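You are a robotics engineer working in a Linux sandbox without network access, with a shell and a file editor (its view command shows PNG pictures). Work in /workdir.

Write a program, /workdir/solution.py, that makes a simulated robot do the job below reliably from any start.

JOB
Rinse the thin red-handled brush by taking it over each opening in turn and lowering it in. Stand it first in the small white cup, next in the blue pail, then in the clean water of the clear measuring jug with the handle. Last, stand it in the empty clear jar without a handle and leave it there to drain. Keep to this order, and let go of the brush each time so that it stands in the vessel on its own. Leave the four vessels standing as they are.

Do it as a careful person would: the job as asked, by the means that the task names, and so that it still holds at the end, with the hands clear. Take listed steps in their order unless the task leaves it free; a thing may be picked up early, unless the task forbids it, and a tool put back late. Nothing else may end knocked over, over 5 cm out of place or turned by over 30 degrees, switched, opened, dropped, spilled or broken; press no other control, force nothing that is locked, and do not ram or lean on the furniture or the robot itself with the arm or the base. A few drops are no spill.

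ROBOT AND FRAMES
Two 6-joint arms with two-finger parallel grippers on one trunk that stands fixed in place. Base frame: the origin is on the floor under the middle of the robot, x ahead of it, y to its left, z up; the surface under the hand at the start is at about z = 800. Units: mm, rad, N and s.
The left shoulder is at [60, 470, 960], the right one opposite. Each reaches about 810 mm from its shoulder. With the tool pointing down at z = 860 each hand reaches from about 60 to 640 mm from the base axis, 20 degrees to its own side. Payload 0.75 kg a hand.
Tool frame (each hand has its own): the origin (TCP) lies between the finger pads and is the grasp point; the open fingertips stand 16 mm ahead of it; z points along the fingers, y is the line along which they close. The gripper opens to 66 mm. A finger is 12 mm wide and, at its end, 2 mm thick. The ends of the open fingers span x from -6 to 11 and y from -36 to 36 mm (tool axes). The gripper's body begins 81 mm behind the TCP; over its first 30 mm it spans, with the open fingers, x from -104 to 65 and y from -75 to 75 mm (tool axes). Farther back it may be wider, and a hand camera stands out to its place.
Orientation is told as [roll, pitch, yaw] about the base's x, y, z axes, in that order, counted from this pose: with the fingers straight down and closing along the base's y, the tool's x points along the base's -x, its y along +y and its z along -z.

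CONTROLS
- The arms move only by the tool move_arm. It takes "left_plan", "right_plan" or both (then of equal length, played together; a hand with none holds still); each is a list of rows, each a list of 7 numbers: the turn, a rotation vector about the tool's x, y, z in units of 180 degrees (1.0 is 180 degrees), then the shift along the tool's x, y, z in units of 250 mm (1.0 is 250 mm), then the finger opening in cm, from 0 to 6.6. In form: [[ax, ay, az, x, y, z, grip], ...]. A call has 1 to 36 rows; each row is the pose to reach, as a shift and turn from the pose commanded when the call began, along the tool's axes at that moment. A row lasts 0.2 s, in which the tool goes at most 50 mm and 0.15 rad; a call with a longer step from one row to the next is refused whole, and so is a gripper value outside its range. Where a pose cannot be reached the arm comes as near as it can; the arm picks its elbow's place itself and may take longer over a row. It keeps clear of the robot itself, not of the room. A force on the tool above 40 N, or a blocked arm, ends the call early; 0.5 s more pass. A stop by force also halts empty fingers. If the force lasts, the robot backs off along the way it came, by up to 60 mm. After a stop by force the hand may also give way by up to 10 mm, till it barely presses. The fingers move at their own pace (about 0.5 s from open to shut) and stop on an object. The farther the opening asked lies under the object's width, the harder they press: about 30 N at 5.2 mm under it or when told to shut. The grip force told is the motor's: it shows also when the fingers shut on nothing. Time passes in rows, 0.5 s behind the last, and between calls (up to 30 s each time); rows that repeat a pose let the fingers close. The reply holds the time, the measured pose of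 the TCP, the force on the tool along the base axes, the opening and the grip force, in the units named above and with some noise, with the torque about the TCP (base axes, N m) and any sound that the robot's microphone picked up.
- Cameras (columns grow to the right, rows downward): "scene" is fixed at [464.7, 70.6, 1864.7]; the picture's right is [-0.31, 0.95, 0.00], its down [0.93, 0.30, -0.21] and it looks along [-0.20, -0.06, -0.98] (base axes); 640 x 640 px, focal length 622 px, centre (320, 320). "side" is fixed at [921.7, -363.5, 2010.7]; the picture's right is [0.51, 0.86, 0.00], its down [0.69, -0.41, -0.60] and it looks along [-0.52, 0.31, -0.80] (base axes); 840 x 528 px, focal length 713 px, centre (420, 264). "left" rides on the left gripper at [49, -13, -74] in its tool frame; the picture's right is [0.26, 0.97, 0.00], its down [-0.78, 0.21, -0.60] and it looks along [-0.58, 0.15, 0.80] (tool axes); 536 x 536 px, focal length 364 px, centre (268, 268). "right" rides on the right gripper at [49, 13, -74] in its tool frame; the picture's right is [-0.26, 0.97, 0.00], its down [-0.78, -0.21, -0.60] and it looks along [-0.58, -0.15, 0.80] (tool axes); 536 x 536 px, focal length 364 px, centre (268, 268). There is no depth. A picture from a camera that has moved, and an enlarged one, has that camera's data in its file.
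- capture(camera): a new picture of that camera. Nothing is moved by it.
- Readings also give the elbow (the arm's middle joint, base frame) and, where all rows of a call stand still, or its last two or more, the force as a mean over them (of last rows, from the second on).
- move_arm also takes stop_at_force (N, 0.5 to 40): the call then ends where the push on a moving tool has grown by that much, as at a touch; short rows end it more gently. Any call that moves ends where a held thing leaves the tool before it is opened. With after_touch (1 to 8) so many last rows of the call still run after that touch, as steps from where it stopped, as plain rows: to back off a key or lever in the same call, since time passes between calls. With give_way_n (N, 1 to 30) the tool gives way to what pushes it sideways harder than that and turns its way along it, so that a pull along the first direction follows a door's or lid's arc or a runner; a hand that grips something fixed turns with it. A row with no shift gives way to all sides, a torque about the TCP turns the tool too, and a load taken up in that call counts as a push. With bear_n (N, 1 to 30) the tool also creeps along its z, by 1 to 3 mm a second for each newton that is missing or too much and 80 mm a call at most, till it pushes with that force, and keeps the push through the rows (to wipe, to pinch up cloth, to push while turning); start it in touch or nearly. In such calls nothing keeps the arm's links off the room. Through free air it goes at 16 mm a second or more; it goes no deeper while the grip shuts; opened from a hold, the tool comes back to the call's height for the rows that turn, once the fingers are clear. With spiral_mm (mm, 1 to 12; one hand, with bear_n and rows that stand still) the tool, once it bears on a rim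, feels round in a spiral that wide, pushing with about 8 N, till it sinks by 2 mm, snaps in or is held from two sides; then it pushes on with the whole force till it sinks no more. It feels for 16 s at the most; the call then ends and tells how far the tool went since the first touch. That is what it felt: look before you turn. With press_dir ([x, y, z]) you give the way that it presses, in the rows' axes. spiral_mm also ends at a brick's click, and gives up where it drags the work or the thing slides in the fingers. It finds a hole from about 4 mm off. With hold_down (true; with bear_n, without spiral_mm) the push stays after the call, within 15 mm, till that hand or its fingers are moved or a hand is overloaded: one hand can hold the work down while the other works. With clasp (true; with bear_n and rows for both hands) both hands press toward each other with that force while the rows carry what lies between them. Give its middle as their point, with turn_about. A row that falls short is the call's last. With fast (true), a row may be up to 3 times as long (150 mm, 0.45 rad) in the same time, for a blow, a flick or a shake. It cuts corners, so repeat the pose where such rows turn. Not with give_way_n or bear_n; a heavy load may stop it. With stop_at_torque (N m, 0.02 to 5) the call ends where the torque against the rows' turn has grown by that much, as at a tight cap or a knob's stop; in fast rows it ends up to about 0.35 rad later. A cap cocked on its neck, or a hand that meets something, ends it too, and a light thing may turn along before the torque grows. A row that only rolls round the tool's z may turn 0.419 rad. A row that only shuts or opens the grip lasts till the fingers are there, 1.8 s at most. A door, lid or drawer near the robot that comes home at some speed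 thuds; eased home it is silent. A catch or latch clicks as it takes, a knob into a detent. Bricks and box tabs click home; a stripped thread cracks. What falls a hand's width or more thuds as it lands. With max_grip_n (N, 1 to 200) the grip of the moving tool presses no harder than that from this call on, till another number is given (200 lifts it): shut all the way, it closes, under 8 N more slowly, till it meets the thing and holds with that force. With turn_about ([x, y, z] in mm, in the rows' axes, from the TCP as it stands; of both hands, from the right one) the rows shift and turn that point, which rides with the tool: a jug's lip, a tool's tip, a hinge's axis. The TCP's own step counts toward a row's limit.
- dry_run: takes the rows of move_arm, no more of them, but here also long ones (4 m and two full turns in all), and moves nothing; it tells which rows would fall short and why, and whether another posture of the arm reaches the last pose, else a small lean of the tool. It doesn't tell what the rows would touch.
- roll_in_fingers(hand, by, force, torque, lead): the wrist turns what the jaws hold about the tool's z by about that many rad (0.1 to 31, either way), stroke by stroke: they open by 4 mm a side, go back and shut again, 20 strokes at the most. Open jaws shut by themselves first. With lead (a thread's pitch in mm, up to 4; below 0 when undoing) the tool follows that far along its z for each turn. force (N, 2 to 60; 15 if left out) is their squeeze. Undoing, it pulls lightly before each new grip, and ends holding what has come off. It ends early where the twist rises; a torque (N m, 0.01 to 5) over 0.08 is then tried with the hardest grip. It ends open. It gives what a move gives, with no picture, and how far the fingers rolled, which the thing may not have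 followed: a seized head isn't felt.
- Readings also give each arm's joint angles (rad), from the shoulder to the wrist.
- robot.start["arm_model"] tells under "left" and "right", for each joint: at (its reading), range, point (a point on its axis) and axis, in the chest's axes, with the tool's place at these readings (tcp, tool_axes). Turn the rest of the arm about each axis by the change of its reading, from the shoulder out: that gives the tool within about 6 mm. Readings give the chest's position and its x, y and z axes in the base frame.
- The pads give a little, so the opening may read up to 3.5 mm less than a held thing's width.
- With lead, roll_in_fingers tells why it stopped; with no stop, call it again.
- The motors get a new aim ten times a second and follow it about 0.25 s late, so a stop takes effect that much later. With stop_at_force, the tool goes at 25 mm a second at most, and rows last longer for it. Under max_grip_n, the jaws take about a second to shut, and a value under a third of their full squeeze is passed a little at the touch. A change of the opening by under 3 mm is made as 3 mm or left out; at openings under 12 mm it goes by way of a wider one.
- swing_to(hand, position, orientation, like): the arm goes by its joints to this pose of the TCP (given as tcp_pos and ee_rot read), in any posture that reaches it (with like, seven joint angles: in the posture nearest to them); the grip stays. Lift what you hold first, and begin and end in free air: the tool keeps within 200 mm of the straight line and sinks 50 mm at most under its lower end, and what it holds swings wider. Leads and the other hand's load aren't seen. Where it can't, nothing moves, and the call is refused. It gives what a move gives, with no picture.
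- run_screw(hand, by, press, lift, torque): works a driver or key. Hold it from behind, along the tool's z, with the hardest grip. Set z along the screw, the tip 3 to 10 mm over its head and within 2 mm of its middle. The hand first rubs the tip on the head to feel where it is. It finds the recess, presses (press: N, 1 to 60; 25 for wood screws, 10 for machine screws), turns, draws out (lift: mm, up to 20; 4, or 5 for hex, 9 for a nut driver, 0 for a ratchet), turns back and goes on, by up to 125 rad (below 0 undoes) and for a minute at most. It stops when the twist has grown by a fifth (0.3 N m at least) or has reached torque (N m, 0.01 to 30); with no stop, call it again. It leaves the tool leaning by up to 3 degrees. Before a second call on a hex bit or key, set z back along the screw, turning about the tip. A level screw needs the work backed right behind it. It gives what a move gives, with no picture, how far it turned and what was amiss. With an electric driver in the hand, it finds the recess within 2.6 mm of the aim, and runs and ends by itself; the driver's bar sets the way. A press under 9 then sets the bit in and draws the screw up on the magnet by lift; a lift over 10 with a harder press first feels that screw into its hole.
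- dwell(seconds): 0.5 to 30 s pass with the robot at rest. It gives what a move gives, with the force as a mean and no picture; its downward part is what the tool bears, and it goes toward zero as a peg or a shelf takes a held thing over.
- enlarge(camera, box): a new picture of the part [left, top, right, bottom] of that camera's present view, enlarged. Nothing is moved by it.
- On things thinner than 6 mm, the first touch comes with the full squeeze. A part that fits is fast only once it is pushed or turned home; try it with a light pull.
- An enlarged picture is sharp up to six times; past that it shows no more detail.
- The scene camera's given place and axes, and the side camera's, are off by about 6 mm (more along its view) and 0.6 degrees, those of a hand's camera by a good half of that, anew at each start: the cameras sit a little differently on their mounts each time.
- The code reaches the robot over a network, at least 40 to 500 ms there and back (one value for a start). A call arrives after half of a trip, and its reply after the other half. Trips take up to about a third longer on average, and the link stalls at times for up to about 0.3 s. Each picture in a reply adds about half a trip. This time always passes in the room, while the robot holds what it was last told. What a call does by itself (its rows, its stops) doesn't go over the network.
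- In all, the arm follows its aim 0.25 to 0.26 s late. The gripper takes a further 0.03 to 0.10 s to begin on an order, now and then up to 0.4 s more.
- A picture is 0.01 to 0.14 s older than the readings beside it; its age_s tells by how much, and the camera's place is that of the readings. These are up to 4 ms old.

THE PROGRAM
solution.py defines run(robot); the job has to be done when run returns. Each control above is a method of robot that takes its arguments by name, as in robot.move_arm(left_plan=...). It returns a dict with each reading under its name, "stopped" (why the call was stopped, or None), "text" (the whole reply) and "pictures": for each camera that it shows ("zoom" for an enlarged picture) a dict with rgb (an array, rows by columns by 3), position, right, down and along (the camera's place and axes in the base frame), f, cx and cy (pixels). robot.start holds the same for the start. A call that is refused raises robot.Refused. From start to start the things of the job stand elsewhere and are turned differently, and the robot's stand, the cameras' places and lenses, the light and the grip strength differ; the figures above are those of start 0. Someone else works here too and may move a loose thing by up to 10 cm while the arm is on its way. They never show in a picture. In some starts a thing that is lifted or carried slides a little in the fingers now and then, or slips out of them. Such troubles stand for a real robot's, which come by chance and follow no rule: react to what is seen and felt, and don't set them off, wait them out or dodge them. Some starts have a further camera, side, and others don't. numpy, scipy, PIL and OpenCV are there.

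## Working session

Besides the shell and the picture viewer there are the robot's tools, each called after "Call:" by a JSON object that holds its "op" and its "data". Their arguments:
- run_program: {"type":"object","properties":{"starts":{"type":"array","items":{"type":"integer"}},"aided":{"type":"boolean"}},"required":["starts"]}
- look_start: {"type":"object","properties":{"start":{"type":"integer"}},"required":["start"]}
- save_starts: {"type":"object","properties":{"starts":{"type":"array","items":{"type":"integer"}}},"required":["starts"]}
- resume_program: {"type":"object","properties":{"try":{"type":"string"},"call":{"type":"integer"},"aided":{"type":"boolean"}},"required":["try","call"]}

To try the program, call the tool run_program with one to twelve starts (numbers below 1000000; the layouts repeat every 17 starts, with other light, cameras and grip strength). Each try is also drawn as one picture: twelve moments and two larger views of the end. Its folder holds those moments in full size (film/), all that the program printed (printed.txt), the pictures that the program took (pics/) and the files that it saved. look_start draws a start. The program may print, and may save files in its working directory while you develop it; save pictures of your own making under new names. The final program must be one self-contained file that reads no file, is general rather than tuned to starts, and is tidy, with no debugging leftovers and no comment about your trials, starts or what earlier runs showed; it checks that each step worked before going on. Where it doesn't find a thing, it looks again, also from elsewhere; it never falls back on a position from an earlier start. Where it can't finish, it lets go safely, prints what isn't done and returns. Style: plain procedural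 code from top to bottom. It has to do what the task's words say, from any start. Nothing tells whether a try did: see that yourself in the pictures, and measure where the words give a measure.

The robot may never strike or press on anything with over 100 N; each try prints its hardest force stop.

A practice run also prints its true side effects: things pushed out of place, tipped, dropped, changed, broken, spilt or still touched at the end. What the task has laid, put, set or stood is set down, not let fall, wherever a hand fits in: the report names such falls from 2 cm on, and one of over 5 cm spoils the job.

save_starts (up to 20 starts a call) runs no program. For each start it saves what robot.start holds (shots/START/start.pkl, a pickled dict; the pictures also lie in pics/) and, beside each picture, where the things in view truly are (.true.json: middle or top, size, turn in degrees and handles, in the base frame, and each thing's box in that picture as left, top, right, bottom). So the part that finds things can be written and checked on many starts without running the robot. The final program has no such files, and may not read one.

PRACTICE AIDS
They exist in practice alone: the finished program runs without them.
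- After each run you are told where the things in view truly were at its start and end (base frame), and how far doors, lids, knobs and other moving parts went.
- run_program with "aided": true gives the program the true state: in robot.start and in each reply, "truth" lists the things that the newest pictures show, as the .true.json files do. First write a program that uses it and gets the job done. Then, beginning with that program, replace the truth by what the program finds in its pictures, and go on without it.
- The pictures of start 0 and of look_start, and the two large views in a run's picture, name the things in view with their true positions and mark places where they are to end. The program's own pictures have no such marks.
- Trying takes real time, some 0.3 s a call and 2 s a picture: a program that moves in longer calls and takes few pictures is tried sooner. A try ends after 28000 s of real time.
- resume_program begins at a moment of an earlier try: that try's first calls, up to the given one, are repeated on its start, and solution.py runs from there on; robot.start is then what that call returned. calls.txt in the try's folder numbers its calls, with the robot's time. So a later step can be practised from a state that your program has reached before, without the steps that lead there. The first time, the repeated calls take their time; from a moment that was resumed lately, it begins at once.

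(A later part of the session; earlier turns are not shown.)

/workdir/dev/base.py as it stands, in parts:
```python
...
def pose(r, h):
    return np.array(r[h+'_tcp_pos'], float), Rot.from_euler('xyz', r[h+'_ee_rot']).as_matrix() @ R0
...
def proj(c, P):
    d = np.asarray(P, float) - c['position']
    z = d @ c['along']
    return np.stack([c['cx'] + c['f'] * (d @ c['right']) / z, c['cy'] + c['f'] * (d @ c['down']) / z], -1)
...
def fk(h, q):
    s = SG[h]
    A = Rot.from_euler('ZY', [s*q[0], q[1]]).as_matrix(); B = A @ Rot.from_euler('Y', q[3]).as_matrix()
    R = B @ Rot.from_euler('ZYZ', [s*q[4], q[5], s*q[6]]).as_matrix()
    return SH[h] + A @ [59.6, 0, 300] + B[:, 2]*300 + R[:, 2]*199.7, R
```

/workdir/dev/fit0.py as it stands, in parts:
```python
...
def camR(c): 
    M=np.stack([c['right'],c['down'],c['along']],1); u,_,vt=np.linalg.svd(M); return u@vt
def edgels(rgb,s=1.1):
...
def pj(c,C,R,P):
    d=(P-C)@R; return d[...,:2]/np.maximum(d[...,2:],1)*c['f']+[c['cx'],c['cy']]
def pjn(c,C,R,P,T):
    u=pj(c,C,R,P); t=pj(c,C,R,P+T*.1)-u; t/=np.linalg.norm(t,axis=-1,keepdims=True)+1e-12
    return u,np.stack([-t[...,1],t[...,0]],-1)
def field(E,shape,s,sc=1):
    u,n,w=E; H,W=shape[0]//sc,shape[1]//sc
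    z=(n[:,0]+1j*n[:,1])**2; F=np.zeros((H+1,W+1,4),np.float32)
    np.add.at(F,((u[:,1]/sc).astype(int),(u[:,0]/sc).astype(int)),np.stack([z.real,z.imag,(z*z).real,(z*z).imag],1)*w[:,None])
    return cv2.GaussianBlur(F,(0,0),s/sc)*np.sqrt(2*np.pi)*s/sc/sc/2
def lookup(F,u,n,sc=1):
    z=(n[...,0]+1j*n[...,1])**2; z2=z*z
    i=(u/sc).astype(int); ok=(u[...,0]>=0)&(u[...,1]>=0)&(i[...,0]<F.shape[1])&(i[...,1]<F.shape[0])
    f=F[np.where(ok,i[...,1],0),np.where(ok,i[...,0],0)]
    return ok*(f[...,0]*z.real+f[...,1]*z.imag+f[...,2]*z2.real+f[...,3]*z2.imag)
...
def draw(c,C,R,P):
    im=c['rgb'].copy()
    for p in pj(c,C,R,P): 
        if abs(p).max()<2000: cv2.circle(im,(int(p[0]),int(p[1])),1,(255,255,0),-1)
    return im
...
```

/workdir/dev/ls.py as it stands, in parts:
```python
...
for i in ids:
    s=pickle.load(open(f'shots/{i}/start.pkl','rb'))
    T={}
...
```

Call:
{"op": "run_program", "data": {"starts": [0], "aided": true}}

```text
start 0: the program ran to its end; ended at 124 s after 106 calls; force stops 0; side effects: none; picture: runs/004_start0/film.png
truly, at the start (base frame, mm): red round brush middle [350.0, -220.0, 805.0], turned 90.0 degrees; mixing cup middle [434.0, -233.0, 836.0], turned 59.0 degrees; water pail middle [468.0, -50.0, 856.0], turned 90.0 degrees; measuring jug middle [480.0, 165.0, 872.0], turned 90.0 degrees; clear water jar middle [310.0, 169.0, 885.0], turned 101.0 degrees; pail's wire loop middle [372.0, -55.0, 898.0], turned to -0.0 degrees (shut 0.0, open 85.0)
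truly, at the end (base frame, mm): red round brush middle [350.0, -220.0, 805.0], turned 90.0 degrees; mixing cup middle [434.0, -233.0, 836.0], turned 59.0 degrees; water pail middle [468.0, -50.0, 856.0], turned 90.0 degrees; measuring jug middle [480.0, 165.0, 872.0], turned 90.0 degrees; clear water jar middle [310.0, 169.0, 885.0], turned 101.0 degrees; pail's wire loop middle [372.0, -55.0, 898.0], turned to -0.0 degrees (shut 0.0, open 85.0)
truly, parts that move: pail's wire loop turns from 0 (shut) to 85 (open) degrees: -0 at the start, -0 to -0 on the way, -0 at the end
right 6.6 66.0 0.0 6.8
right 4.5 44.9 0.2 8.1
right 3.0 29.9 0.0 9.3
right 1.5 15.0 0.1 10.6
right 0 0.0 23.7 11.9
left 6.6 66.0 0.1 17.2
left 4.5 44.9 0.0 18.5
left 3.0 29.9 0.1 19.8
left 1.5 15.0 0.0 21.0
left 0 0.0 24.0 22.2
```

```bash
cd /workdir; cat > dev/v3.py <<'E'
import sys; sys.path.insert(0,'dev')
from base import *
import cv2
np.set_printoptions(precision=3,suppress=True,linewidth=200)
L=pickle.load(open('runs/004_start0/log.pkl','rb'))
t=[]
for tag,r in L:
    if tag.startswith('fing'):
        h=tag[5:]; c=r['pictures'][h]; im=(255*(c['rgb']/255.)**.6).astype(np.uint8); p,R=pose(r,h); g=r[h+'_gripper_width']
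        for s in (-1,1):
            for x,z in ((-6,16),(6,16),(0,0),(0,-20),(0,-40)):
                u=proj(c,p+R@[x,s*g/2,z]); cv2.circle(im,(int(u[0]),int(u[1])),2,(255,255,0),-1)
        t.append(im)
cv2.imwrite('dev/a.png',np.vstack([np.hstack(t[:5][::2]),np.hstack(t[5:][::2])])[...,::-1])
t=[]
for tag,r in L:
    if tag=='grip':
        c=r['pictures']['zoom']; im=(255*(c['rgb']/255.)**.45).astype(np.uint8); p,R=pose(r,'right')
        v=R.T@(c['position']-p); ax=1 if abs(v[0])>abs(v[1]) else 0
        for a in range(-120,121,20):
            for z in range(-220,21,20):
                P=np.zeros(3);P[ax]=a;P[2]=z
                u=proj(c,p+R@P); cv2.circle(im,(int(u[0]),int(u[1])),2,(255,0,0) if a==0 or z==0 else (0,255,0) if a>0 else (0,0,255),-1)
        t.append(im); print(v)
cv2.imwrite('dev/b.png',np.vstack([np.hstack(t[:2]),np.hstack(t[2:])])[...,::-1] if len(t)==4 else np.hstack(t)[...,::-1])
lag=L[-1][1]; pq=None;pm=None
for q,m,p,e in lag:
    m=np.array(m); i=[0,1,3,4,5,6]
    if pq is not None: print(((q-pq)[i]*1000).round().astype(int),((m-pm)[i]*1000).round().astype(int),((m-q)[i]*1000).round().astype(int),(p-fk('right',q)[0]).round(1))
    pq,pm=q,m
E
python3 dev/v3.py
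```

```text
[729.941  -5.392 -17.172]
[-728.891   11.968  -13.011]
[  -2.364 -728.274  -10.998]
[ 16.502 728.451 -12.465]
[ 2  8 -4 -8 -4  0] [  2   0   0 -13   0   6] [-4 20  3  5  4 -4] [ 0.9  0.3 -9.8]
[-35  -3 -11  -8  -5   6] [-30   0   0  -8  -7   7] [ 1 23 14  5  2 -3] [ -1.1   0.8 -15. ]
[ -2  20   5  14   1 -11] [-2  0  0  7  0 -4] [ 1  3  8 -1  1  4] [-1.  -0.9 -4.1]
[-37 -18 -40  -8  -6  22] [-34  -2 -33  -6  -1  14] [ 4 19 16  1  6 -4] [ -1.5   0.4 -15.1]
[  5 -10  12  22 -19  23] [  0  -1  -2  27 -16  18] [-2 28  2  6  9 -9] [  1.4   1.1 -13.3]
[0 0 0 0 0 0] [ 0  0  2  0 -2  0] [-2 28  4  6  7 -9] [  1.3   1.  -13.3]
[20 12 -5 22 29 27] [17 -2  0 21 19 27] [-5 14  9  5 -3 -9] [ 1.  -0.2 -9.1]
[ 14 -48  26 -52  16  17] [ 16 -35  15 -53  23  23] [-3 27 -3  3  4 -3] [  2.8   2.  -10. ]
[ 28 -47 -17 -47  70 -20] [ 26 -51   0 -42  63 -19] [-5 24 15  8 -3 -2] [  1.6   0.9 -15. ]
[ -2  10   4 -13   0   4] [  0  -1  -1 -12   0   0] [-3 13 10  9 -3 -6] [ 0.1  0.9 -9.6]
[ 15  -9 -20 -10  14   1] [ 10   0 -14 -10  17   0] [-8 22 16  9  0 -7] [  1.9  -0.2 -15.5]
[0 0 0 0 0 0] [ 0  0 -2  0  0  0] [-8 22 14  9  0 -7] [  1.9  -0.  -14.6]
[  3  -9 -16 -19   9   9] [  7  -7 -14 -25   9  14] [-4 25 16  3 -1 -1] [  1.9   0.9 -15.9]
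[ 19 -11  -4  24  -6 -11] [ 18 -13  -7  28   0 -16] [-6 23 14  8  6 -6] [  1.6   0.1 -15.6]
[ 6  1 -8 -8  3  6] [ 10   0  -9 -14   2   9] [-2 22 13  2  5 -3] [  1.1   1.4 -14.4]
[ -2 -16 -19 -11   9 -34] [  0 -12 -19  -7   5 -26] [ 1 26 13  6  1  4] [  1.1   4.  -15.7]
[   9  620 -484 -142  149  431] [   6  595 -478 -139  145  424] [-2  1 19  9 -3 -3] [-1.7 -1.7 -9. ]
[ 4 -5  4  5  7  5] [ 5  4 -4  3  9  3] [-1 10 11  6 -1 -5] [-0.6 -0.2 -9.4]
[  1 -21 -12 -21   4  -9] [  2  -2  -8 -24   8   0] [ 0 29 14  4  3  4] [  0.6   1.2 -20.4]
[-15 -16   5  20   0  16] [-13  -5  -2  17  -3   6] [ 2 40  7  1  0 -6] [  1.7   3.8 -22.7]
[ 17 -35   5   6   6   6] [ 14 -33   0   5   7  14] [-1 42  2  0  1  2] [  3.4   4.2 -22. ]
[  5  -5  -2 -12  16  -4] [ 2 -6  0 -3 14 -6] [-4 42  4  9 -1  1] [  3.8   4.  -23.1]
[0 0 0 0 0 0] [ 2  0  0 -2  2  0] [-2 42  4  7  1  1] [  3.1   4.4 -22.7]
[-5 -3 -9  2 -1 -7] [-2 -8 -2  0 -6 -7] [ 1 37 11  5 -4  1] [  1.5   5.1 -21.8]
[-14   3  -3  -1  11   0] [-14  -2   0   0   7   0] [ 2 32 14  6 -8  1] [  1.1   5.4 -20.9]
[-22  25  16   1  14   6] [-21   0   4  -2  20   2] [ 3  7  2  4 -2 -2] [-0.3  2.3 -4.4]
[  4  -1   6 -12  -1  -1] [ 0  0  3 -5  1  0] [-1  8 -1 10  1 -1] [ 0.3  1.5 -4.2]
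[ 25  -8  21 -19  56  14] [ 25   0  23 -24  51  14] [ 0 16  1  5 -4 -1] [ 1.2  2.4 -8.6]
[0 0 0 0 0 0] [0 0 1 0 2 0] [ 0 16  2  5 -2 -1] [ 1.   2.2 -9.1]
[ -7 -29  16  -1  -4  25] [-2 -4  7  0  3 21] [ 5 41 -8  6  5 -5] [  1.3   6.8 -17.7]
[ -9  -7 -10  -9 -24  11] [-11 -12   2  -9 -24  10] [ 3 36  4  6  5 -6] [  0.8   4.9 -19.2]
[ 32 -19 -52 -19  55   5] [ 26 -16 -45 -16  52   4] [-4 39 11  9  2 -7] [  3.2   3.5 -22.9]
[-31  23  23   0 -22 -35] [-26  -1   5  -2 -17 -30] [ 2 15 -7  7  8 -2] [-0.3  3.1 -5.8]
[-254 -360  605 1043 -622  930] [-253 -348  611 1030 -629  927] [ 3 27  0 -5  1 -6] [  1.7   2.3 -12.9]
[ -8  20  -2  -7 -15 -10] [ -7   0   3   0 -17  -2] [ 3  7  5  2 -1  3] [-1.   0.9 -5.4]
[-22  18 -19 -18 -27 -14] [-22  13  -7 -15 -19 -15] [ 3  2 17  4  7  2] [-4.6 -0.7 -8.8]
[-17  19  13  -7  26   3] [-18  17   0 -11  21   0] [ 3 -1  4  1  1 -1] [-1.8  0.2 -1.1]
[-15 102 -49   8  -2  43] [-17 103 -36  11  -2  31] [  1   0  17   4   1 -13] [-3.5 -1.9 -7.3]
[ 32  34   7 -33  94 -28] [ 29  37  -4 -39  92 -12] [-2  3  6 -2 -1  4] [ 0.  -2.  -3.9]
[0 0 0 0 0 0] [ 0  0 -1 -2  0  0] [-2  3  5 -4 -1  4] [ 0.1 -1.8 -3.7]
[ -7 -16   0  12  -9  -3] [-1  0  0  7 -3  0] [ 3 19  5 -9  5  6] [ -1.3  -0.3 -11.2]
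[-33 110 -31 -53 -39  -1] [-35  92 -20 -40 -44 -12] [ 2  1 17  5  0 -5] [-4.8 -1.6 -7. ]
[  1 -11  21   7  -6  -3] [ 0  2  4 -2 -1  0] [ 1 14 -1 -4  5 -1] [-0.2 -0.3 -7.1]
[-44   2 -15 -10  11 -18] [-40   0  -2 -10   5 -18] [ 5 12 12 -4 -1 -2] [ -3.2  -0.4 -10.2]
[-9  4 -6  3 -2  2] [-13   0  -2  10   0   0] [ 1  8 16  2  1 -4] [ -4.3  -1.7 -10.2]
[0 0 0 0 0 0] [-1  0 -1  2  0  0] [ 0  8 15  4  1 -4] [-3.6 -1.6 -9.6]
[  33   48   22 -151   10   -1] [  31   42    5 -155    8    4] [-3  2 -2  0 -2  1] [ 1.  -0.6 -0.1]
[-1 -4  2 -2 -3  7] [0 0 2 0 2 0] [-2  6 -3  2  3 -6] [ 0.4 -0.1 -1.6]
[ 15   3  -4 -14  10   5] [ 14   0   0 -14   4  12] [-3  3  2  2 -3  1] [ 0.7 -1.3 -2.1]
[ -8 -17  14  -2   6  -6] [-5  0 15  0  5 -5] [ 0 20  2  3 -4  1] [-0.7  0.4 -9.3]
[ 200 -225  -72  -15  -38  425] [ 193 -211  -61  -16  -23  413] [ -6  34  14   2  10 -10] [  1.   -1.9 -22.5]
[ -1   2   2  -6   7 -10] [ 2  0 -2 -5  0 -2] [-3 31 10  3  3 -2] [  0.7   0.  -19.1]
[  4  22  -4 -21  -3   0] [  2   0   0 -21  -1  -5] [-5  9 13  4  5 -7] [ -1.1  -2.6 -10.4]
[ 68  25  81 -16 -35  59] [ 70  15  67 -21 -34  67] [-2  0 -1 -1  6  1] [ 0.4 -1.1 -0.7]
[-2  1  6 -8 12  6] [ 0  2  5 -2  4  0] [ 0  0 -2  5 -2 -5] [-0.1  1.1  0.1]
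[ -6 -12   2 -10 -11  12] [ -4   0   2 -10  -4  14] [ 2 13 -1  5  6 -3] [-0.8  1.4 -5.9]
[0 0 0 0 0 0] [0 0 0 0 0 0] [ 2 13 -1  5  6 -3] [-0.9  1.2 -6.3]
[ -6  11 -16  -9  14  11] [ -3   2   0 -18  11  19] [ 5  4 15 -4  3  5] [-3.8 -1.5 -7.4]
[  3  17 -22 -13   2 -12] [  0  14 -18  -8   0 -12] [ 1  0 19  1  1  5] [-3.3 -3.4 -8.1]
[-39 -25  15  32 -19  -8] [-37   0   0  24 -21 -13] [ 3 25  4 -7 -1  1] [  0.6   1.2 -13.1]
[ -9   8  24 -16   5   7] [-12   0  23  -3   3  -1] [ 0 17  4  6 -3 -7] [-0.2  1.  -8.2]
[ 4 -9 -8  6 -7  7] [ 2  0  0 -4 -1 12] [-2 26 12 -3  2 -2] [  0.   -2.1 -15.9]
[0 0 0 0 0 0] [ 0 -2 -2  0  0  0] [-2 24 10 -3  2 -2] [  0.   -1.8 -15.3]
[ -2   1   7  -2 -18  -5] [  0   0   0  -3 -16   2] [ 1 23  3 -4  4  5] [  0.5  -0.3 -12.7]
[-3  5 -1 -9  8  6] [-4  0  2  1  2 -4] [-1 18  6  6 -2 -6] [ -0.3   0.6 -10.2]
[-12  84 -45  -6  43 -37] [-10  70 -40  -7  47 -35] [ 1  4 11  5  2 -3] [-3.2 -1.6 -6.6]
[-36  38  -6  43 -60  54] [-35  38  -5  34 -53  52] [ 2  3 12 -4  9 -6] [-3.9 -3.2 -8. ]
```

View /workdir/dev/a.png

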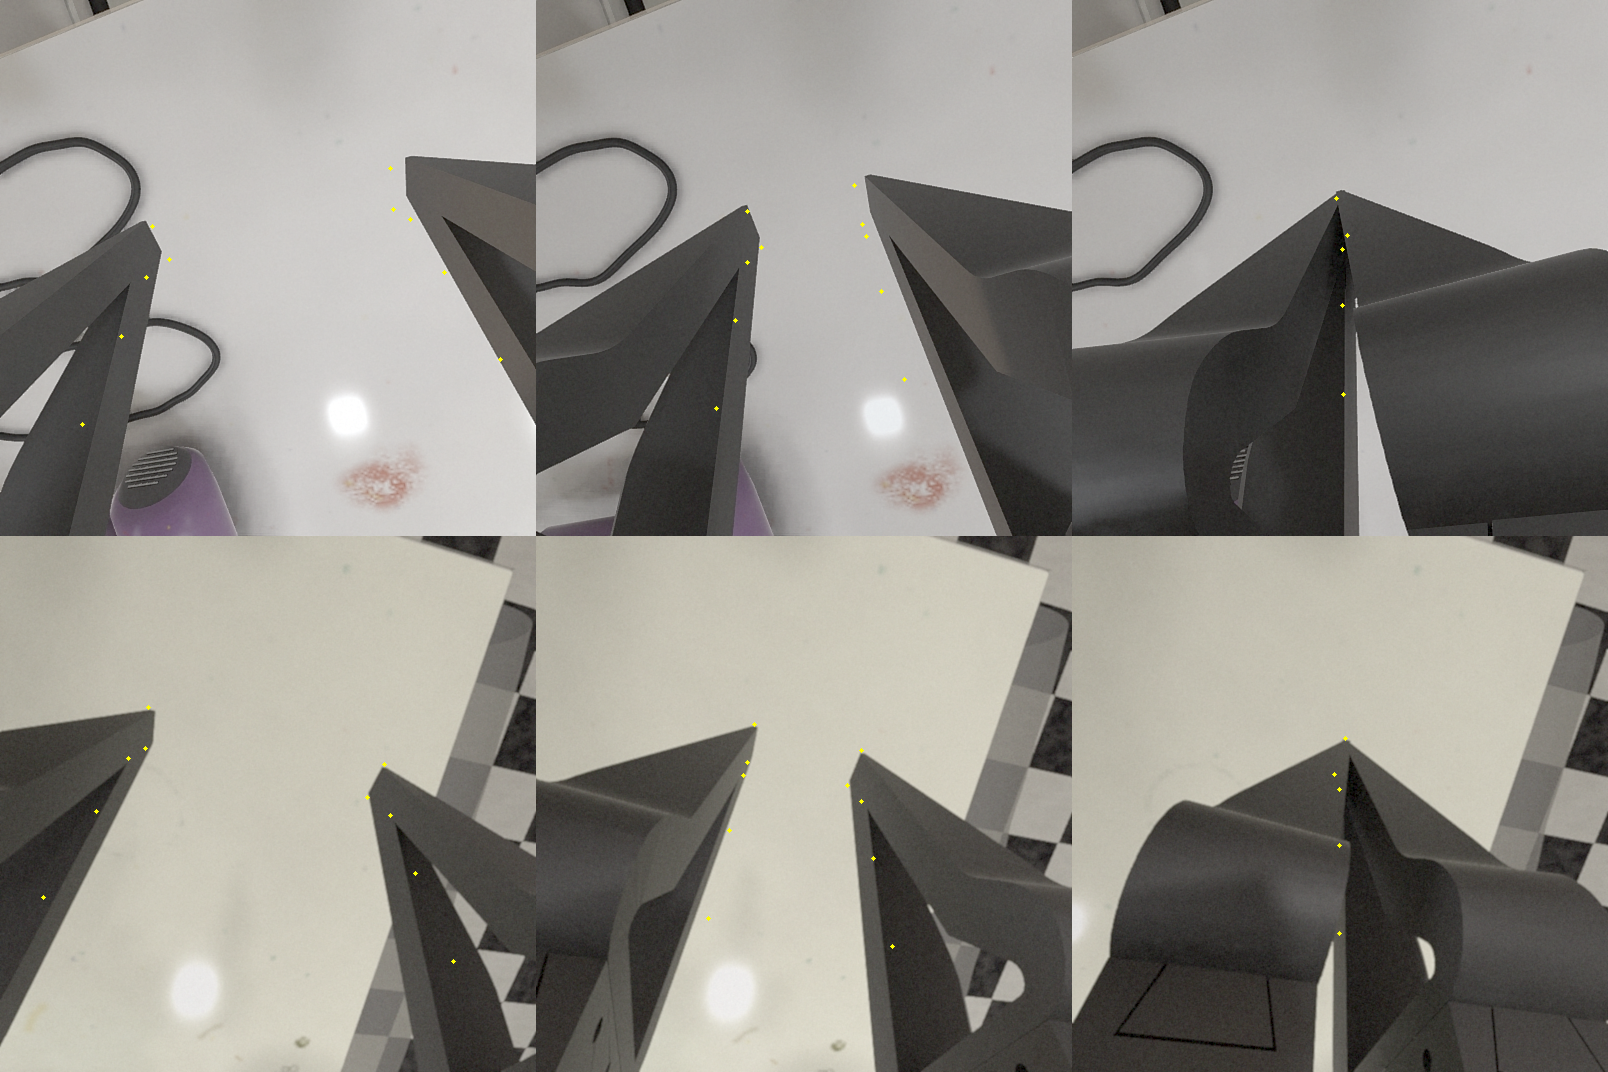

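View /workdir/dev/b.png

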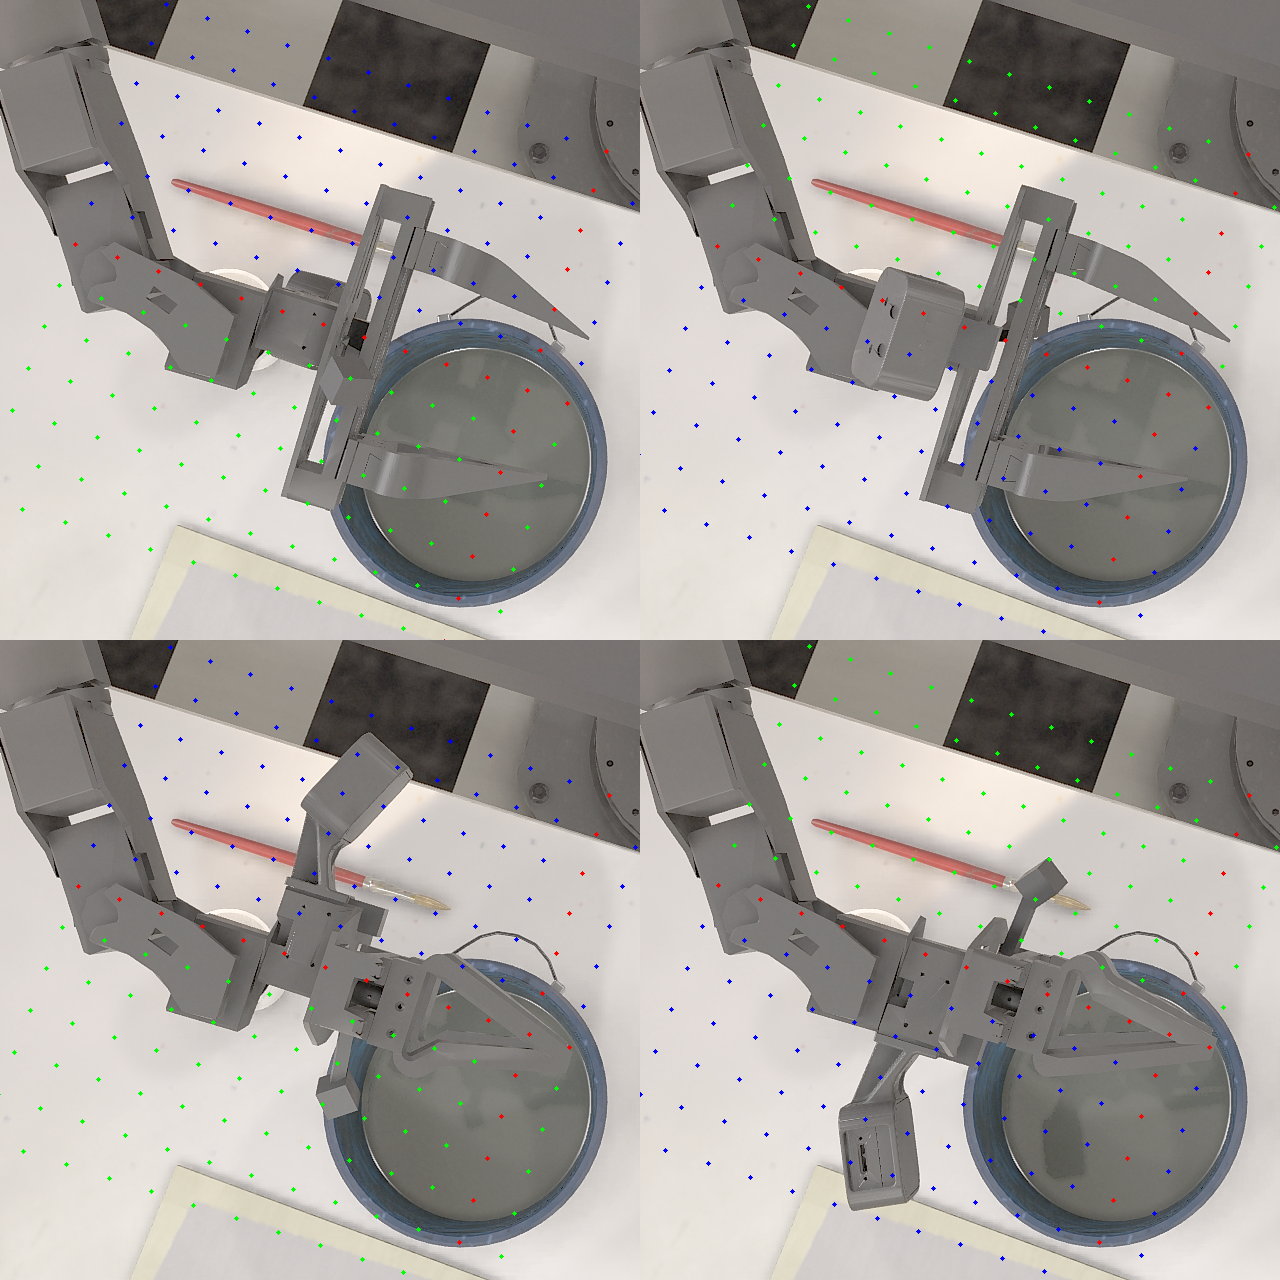

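```bash
cd /workdir; cat > dev/v4.py <<'E'
import sys; sys.path.insert(0,'dev')
from fit0 import *
from scipy.ndimage import map_coordinates
from scipy.optimize import least_squares
L=pickle.load(open('runs/004_start0/log.pkl','rb'))
c=dict(L)['brush']['pictures']['zoom']
C=c['position']+[-2.3,.6,1.6]; R=Rot.from_rotvec(np.radians([-.2,-.1,-.2])).as_matrix()@camR(c)
ys=np.arange(-335,-105,.125); xs=np.arange(338,362,.125)
P=np.stack(np.broadcast_arrays(xs[:,None],ys[None],805.),-1); u=pj(c,C,R,P)-.5
im=np.stack([map_coordinates(c['rgb'][...,k].astype(float),[u[...,1],u[...,0]],order=3) for k in range(3)],-1).clip(0,255)
o=im.astype(np.uint8).copy()
for y in range(-335,-105,10): o[:12,int((y+335)*8)]=0
cv2.imwrite('dev/a.png',o[...,::-1])
red=(im[...,0]-im[...,1])/(im.sum(2)+30)
print('colour',im[96,600].round(),im[10,600].round())
for y in np.arange(-328,-170,6):
    p=red[:,int((y+335)*8)]; m=p>(np.percentile(p,95)+np.median(p))/2
    print(y, round(p.max(),2), m.sum()/8, xs[m].mean().round(2) if m.any() else '',end=' | ')
p=red[80:112].max(0); print(ys[p>.17].min(),ys[p>.17].max())
# finger outline
obs=[]
for tag,r in L:
    if tag.startswith('fing') and r[tag[5:]+'_gripper_width']>10: obs.append((0,tag[5:],r))
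for i in range(17):
    s=pickle.load(open(f'shots/{i}/start.pkl','rb'))
    for h in ('left','right'): obs.append((i,h,s))
data=[]
for i,h,r in obs:
    c=r['pictures'][h]; p,Rt=pose(r,h); E=edgels(c['rgb']); z=(E[1][:,0]+1j*E[1][:,1])**2
    data.append(dict(k=i*2+(h=='right'),c=c,C=Rt.T@(c['position']-p),R=Rt.T@camR(c),g=r[h+'_gripper_width'],E=E,tree=cKDTree(np.c_[E[0],12*z.real,12*z.imag]),h=h))
for h in ('left','right'):
    D=[d for d in data if d['h']==h]; print(h,np.mean([d['C'] for d in D],0).round(2),np.std([d['C'] for d in D],0).round(2)); print(np.array2string(np.mean([d['R'] for d in D],0).T,precision=4))
    for d in D: d['C']=np.mean([d['C'] for d in D],0)
def fing(sh,g):
    A=np.array([sh[0],sh[1],sh[2]]);B=np.array([sh[3],sh[4],sh[2]]);A2=np.array([sh[5],sh[6],-14]);B2=np.array([sh[7],sh[8],-14]);P=[];T=[]
    for s in (-1,1):
        for a,b,n in ((A,B,8),(A,A2,12),(B,B2,12)):
            t=np.linspace(.12,.88,n)[:,None]; P.append((a+(b-a)*t+[0,g/2,0])*[1,s,1]); T.append(np.tile((b-a)*[1,s,1]/np.linalg.norm(b-a),(n,1)))
    return np.vstack(P),np.vstack(T)
sh=np.array([5,0.5,16,-5,0,15,9,-15,1.]); off=np.zeros((34,3))
for d in data:
    P,T=fing(sh,d['g']); F=field(d['E'],(536,536),3); g=np.arange(-8,8.1,1); G=np.stack(np.meshgrid(g,g,g[::2]),-1).reshape(-1,3)@d['R'].T
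    S=lookup(F,*pjn(d['c'],(d['C']+G)[:,None],d['R'],P,T)).sum(1)
    if d['g']>60: off[d['k']]=G[S.argmax()]
for s in (6,4,3,2,1.5,1,1,1):
    M=[]
    for d in data:
        P,T=fing(sh,d['g']); u,n=pjn(d['c'],d['C']+off[d['k']],d['R'],P,T); z=(n[:,0]+1j*n[:,1])**2
        dd,j=d['tree'].query(np.c_[u,12*z.real,12*z.imag]); r=((d['E'][0][j]-u)*n).sum(1)
        M.append((d['E'][0][j],n,np.sqrt(d['E'][2][j]/(1+(r/s)**2)**2*(dd<3*s+5))/s))
    def res(x):
        o=x[9:].reshape(-1,3); 
        return np.concatenate([((e-pj(d['c'],d['C']+o[d['k']],d['R'],fing(x[:9],d['g'])[0]))*n).sum(1)*w for d,(e,n,w) in zip(data,M)]+[o.ravel()/2.5,(x[:9]-[5,0.5,16,-5,0,15,9,-15,1.])/5])
    o=least_squares(res,np.r_[sh,off.ravel()],max_nfev=3); sh=o.x[:9]; off=o.x[9:].reshape(-1,3)
    print(s,sh.round(2),o.cost,np.mean([(w*s)**2 for e,n,w in M]))
print(off.mean(0),off.std(0)); print(off.T)
t=[draw(d['c'],d['C']+off[d['k']],d['R'],fing(sh,d['g'])[0])[120:380] for d in data[:16]]
cv2.imwrite('dev/b.png',np.vstack([np.hstack(t[i:i+4]) for i in range(0,16,4)])[...,::-1])
E
time python3 dev/v4.py
```

```text
colour [154.  46.  41.] [137. 127. 122.]
-328 0.03 5.0 349.0 | -322 0.41 5.125 349.12 | -316 0.42 5.75 349.12 | -310 0.42 6.125 349.12 | -304 0.43 6.25 349.19 | -298 0.44 6.75 349.19 | -292 0.43 7.0 349.19 | -286 0.43 7.375 349.12 | -280 0.43 7.75 349.19 | -274 0.43 7.875 349.25 | -268 0.44 8.0 349.19 | -262 0.43 8.375 349.25 | -256 0.44 8.5 349.19 | -250 0.44 8.625 349.25 | -244 0.43 8.875 349.25 | -238 0.45 9.0 349.31 | -232 0.46 9.125 349.25 | -226 0.46 9.375 349.25 | -220 0.45 9.625 349.25 | -214 0.47 9.375 349.38 | -208 0.46 9.125 349.25 | -202 0.4 8.125 349.5 | -196 0.41 8.625 349.32 | -190 0.43 8.125 349.17 | -184 0.4 7.875 349.03 | -178 0.03 3.875 345.92 | -172 0.03 7.125 348.66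 | -325.375 -173.375
left [ 48.6 -12.8 -73.5] [0.6 0.4 0.8]
[[ 0.2554  0.9668 -0.0001]
 [-0.7756  0.2049 -0.597 ]
 [-0.5772  0.1526  0.8022]]
right [ 48.4  12.5 -73.2] [0.5 0.6 0.2]
[[-0.2565  0.9665 -0.0002]
 [-0.7754 -0.2059 -0.5969]
 [-0.577  -0.1529  0.8023]]
6 [  8.2   0.3  16.9  -1.8   0.1  16.   13.4 -12.    2.2] 102.67576981483121 0.6571985834859543
4 [  8.4   0.2  17.2  -1.9   0.1  14.5  16.  -12.6   2.8] 94.59924737660108 0.736457408265305
3 [  8.4   0.2  17.4  -2.    0.1  14.   16.7 -12.8   2.9] 98.42096130022233 0.8117203598349322
2 [  8.4   0.2  17.5  -2.    0.1  13.9  16.6 -12.8   3. ] 118.44493867769094 0.7966881638960017
1.5 [  8.4   0.2  17.6  -2.    0.1  13.9  16.6 -12.8   3. ] 135.44040576618974 0.7637724404654817
1 [  8.3   0.2  17.6  -2.    0.1  13.9  16.6 -12.8   3. ] 163.73703079212896 0.6846680714043961
1 [  8.3   0.2  17.6  -2.1   0.1  13.9  16.5 -12.8   3. ] 162.10299922884474 0.701059059039121
1 [  8.3   0.2  17.6  -2.1   0.1  13.9  16.5 -12.9   3. ] 158.14905543658256 0.7076577399280483
[-0.1  0.4 -0. ] [2.6 1.7 2.8]
[[ 4.3 -3.2  0.4  0.3  5.8 -1.2 -1.6 -0.9  1.1 -0.9 -4.9 -0.4 -4.2  2.2  4.6 -0.5  4.4 -1.4 -1.4 -2.7 -0.6 -1.7  5.8 -0.1 -1.4  0.7 -1.1 -3.2  1.5  2.6 -1.1 -0.2 -1.4 -1.8]
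 [-0.9 -2.6 -1.6 -1.7 -2.1  0.5 -0.2  2.2  2.   0.4 -0.5 -0.1  2.3  2.1 -1.5  2.5 -0.1  2.5 -0.2  0.8  2.9  0.7  2.2  1.1  0.3 -1.6  4.2  1.3 -2.4  0.6 -0.8  3.7 -0.8 -0.5]
 [-1.7  6.8 -4.  -1.1 -1.4  2.   1.1  1.   1.   1.1  3.9 -1.9 -0.2 -4.6 -1.8 -3.1 -0.6 -1.4  1.1 -3.   2.   2.2 -6.   2.6 -3.5  1.8  5.1  2.7 -1.   0.4  2.6 -0.8 -2.7  0.2]]
real	1m27.759s
user	1m23.667s
sys	0m3.236s
```

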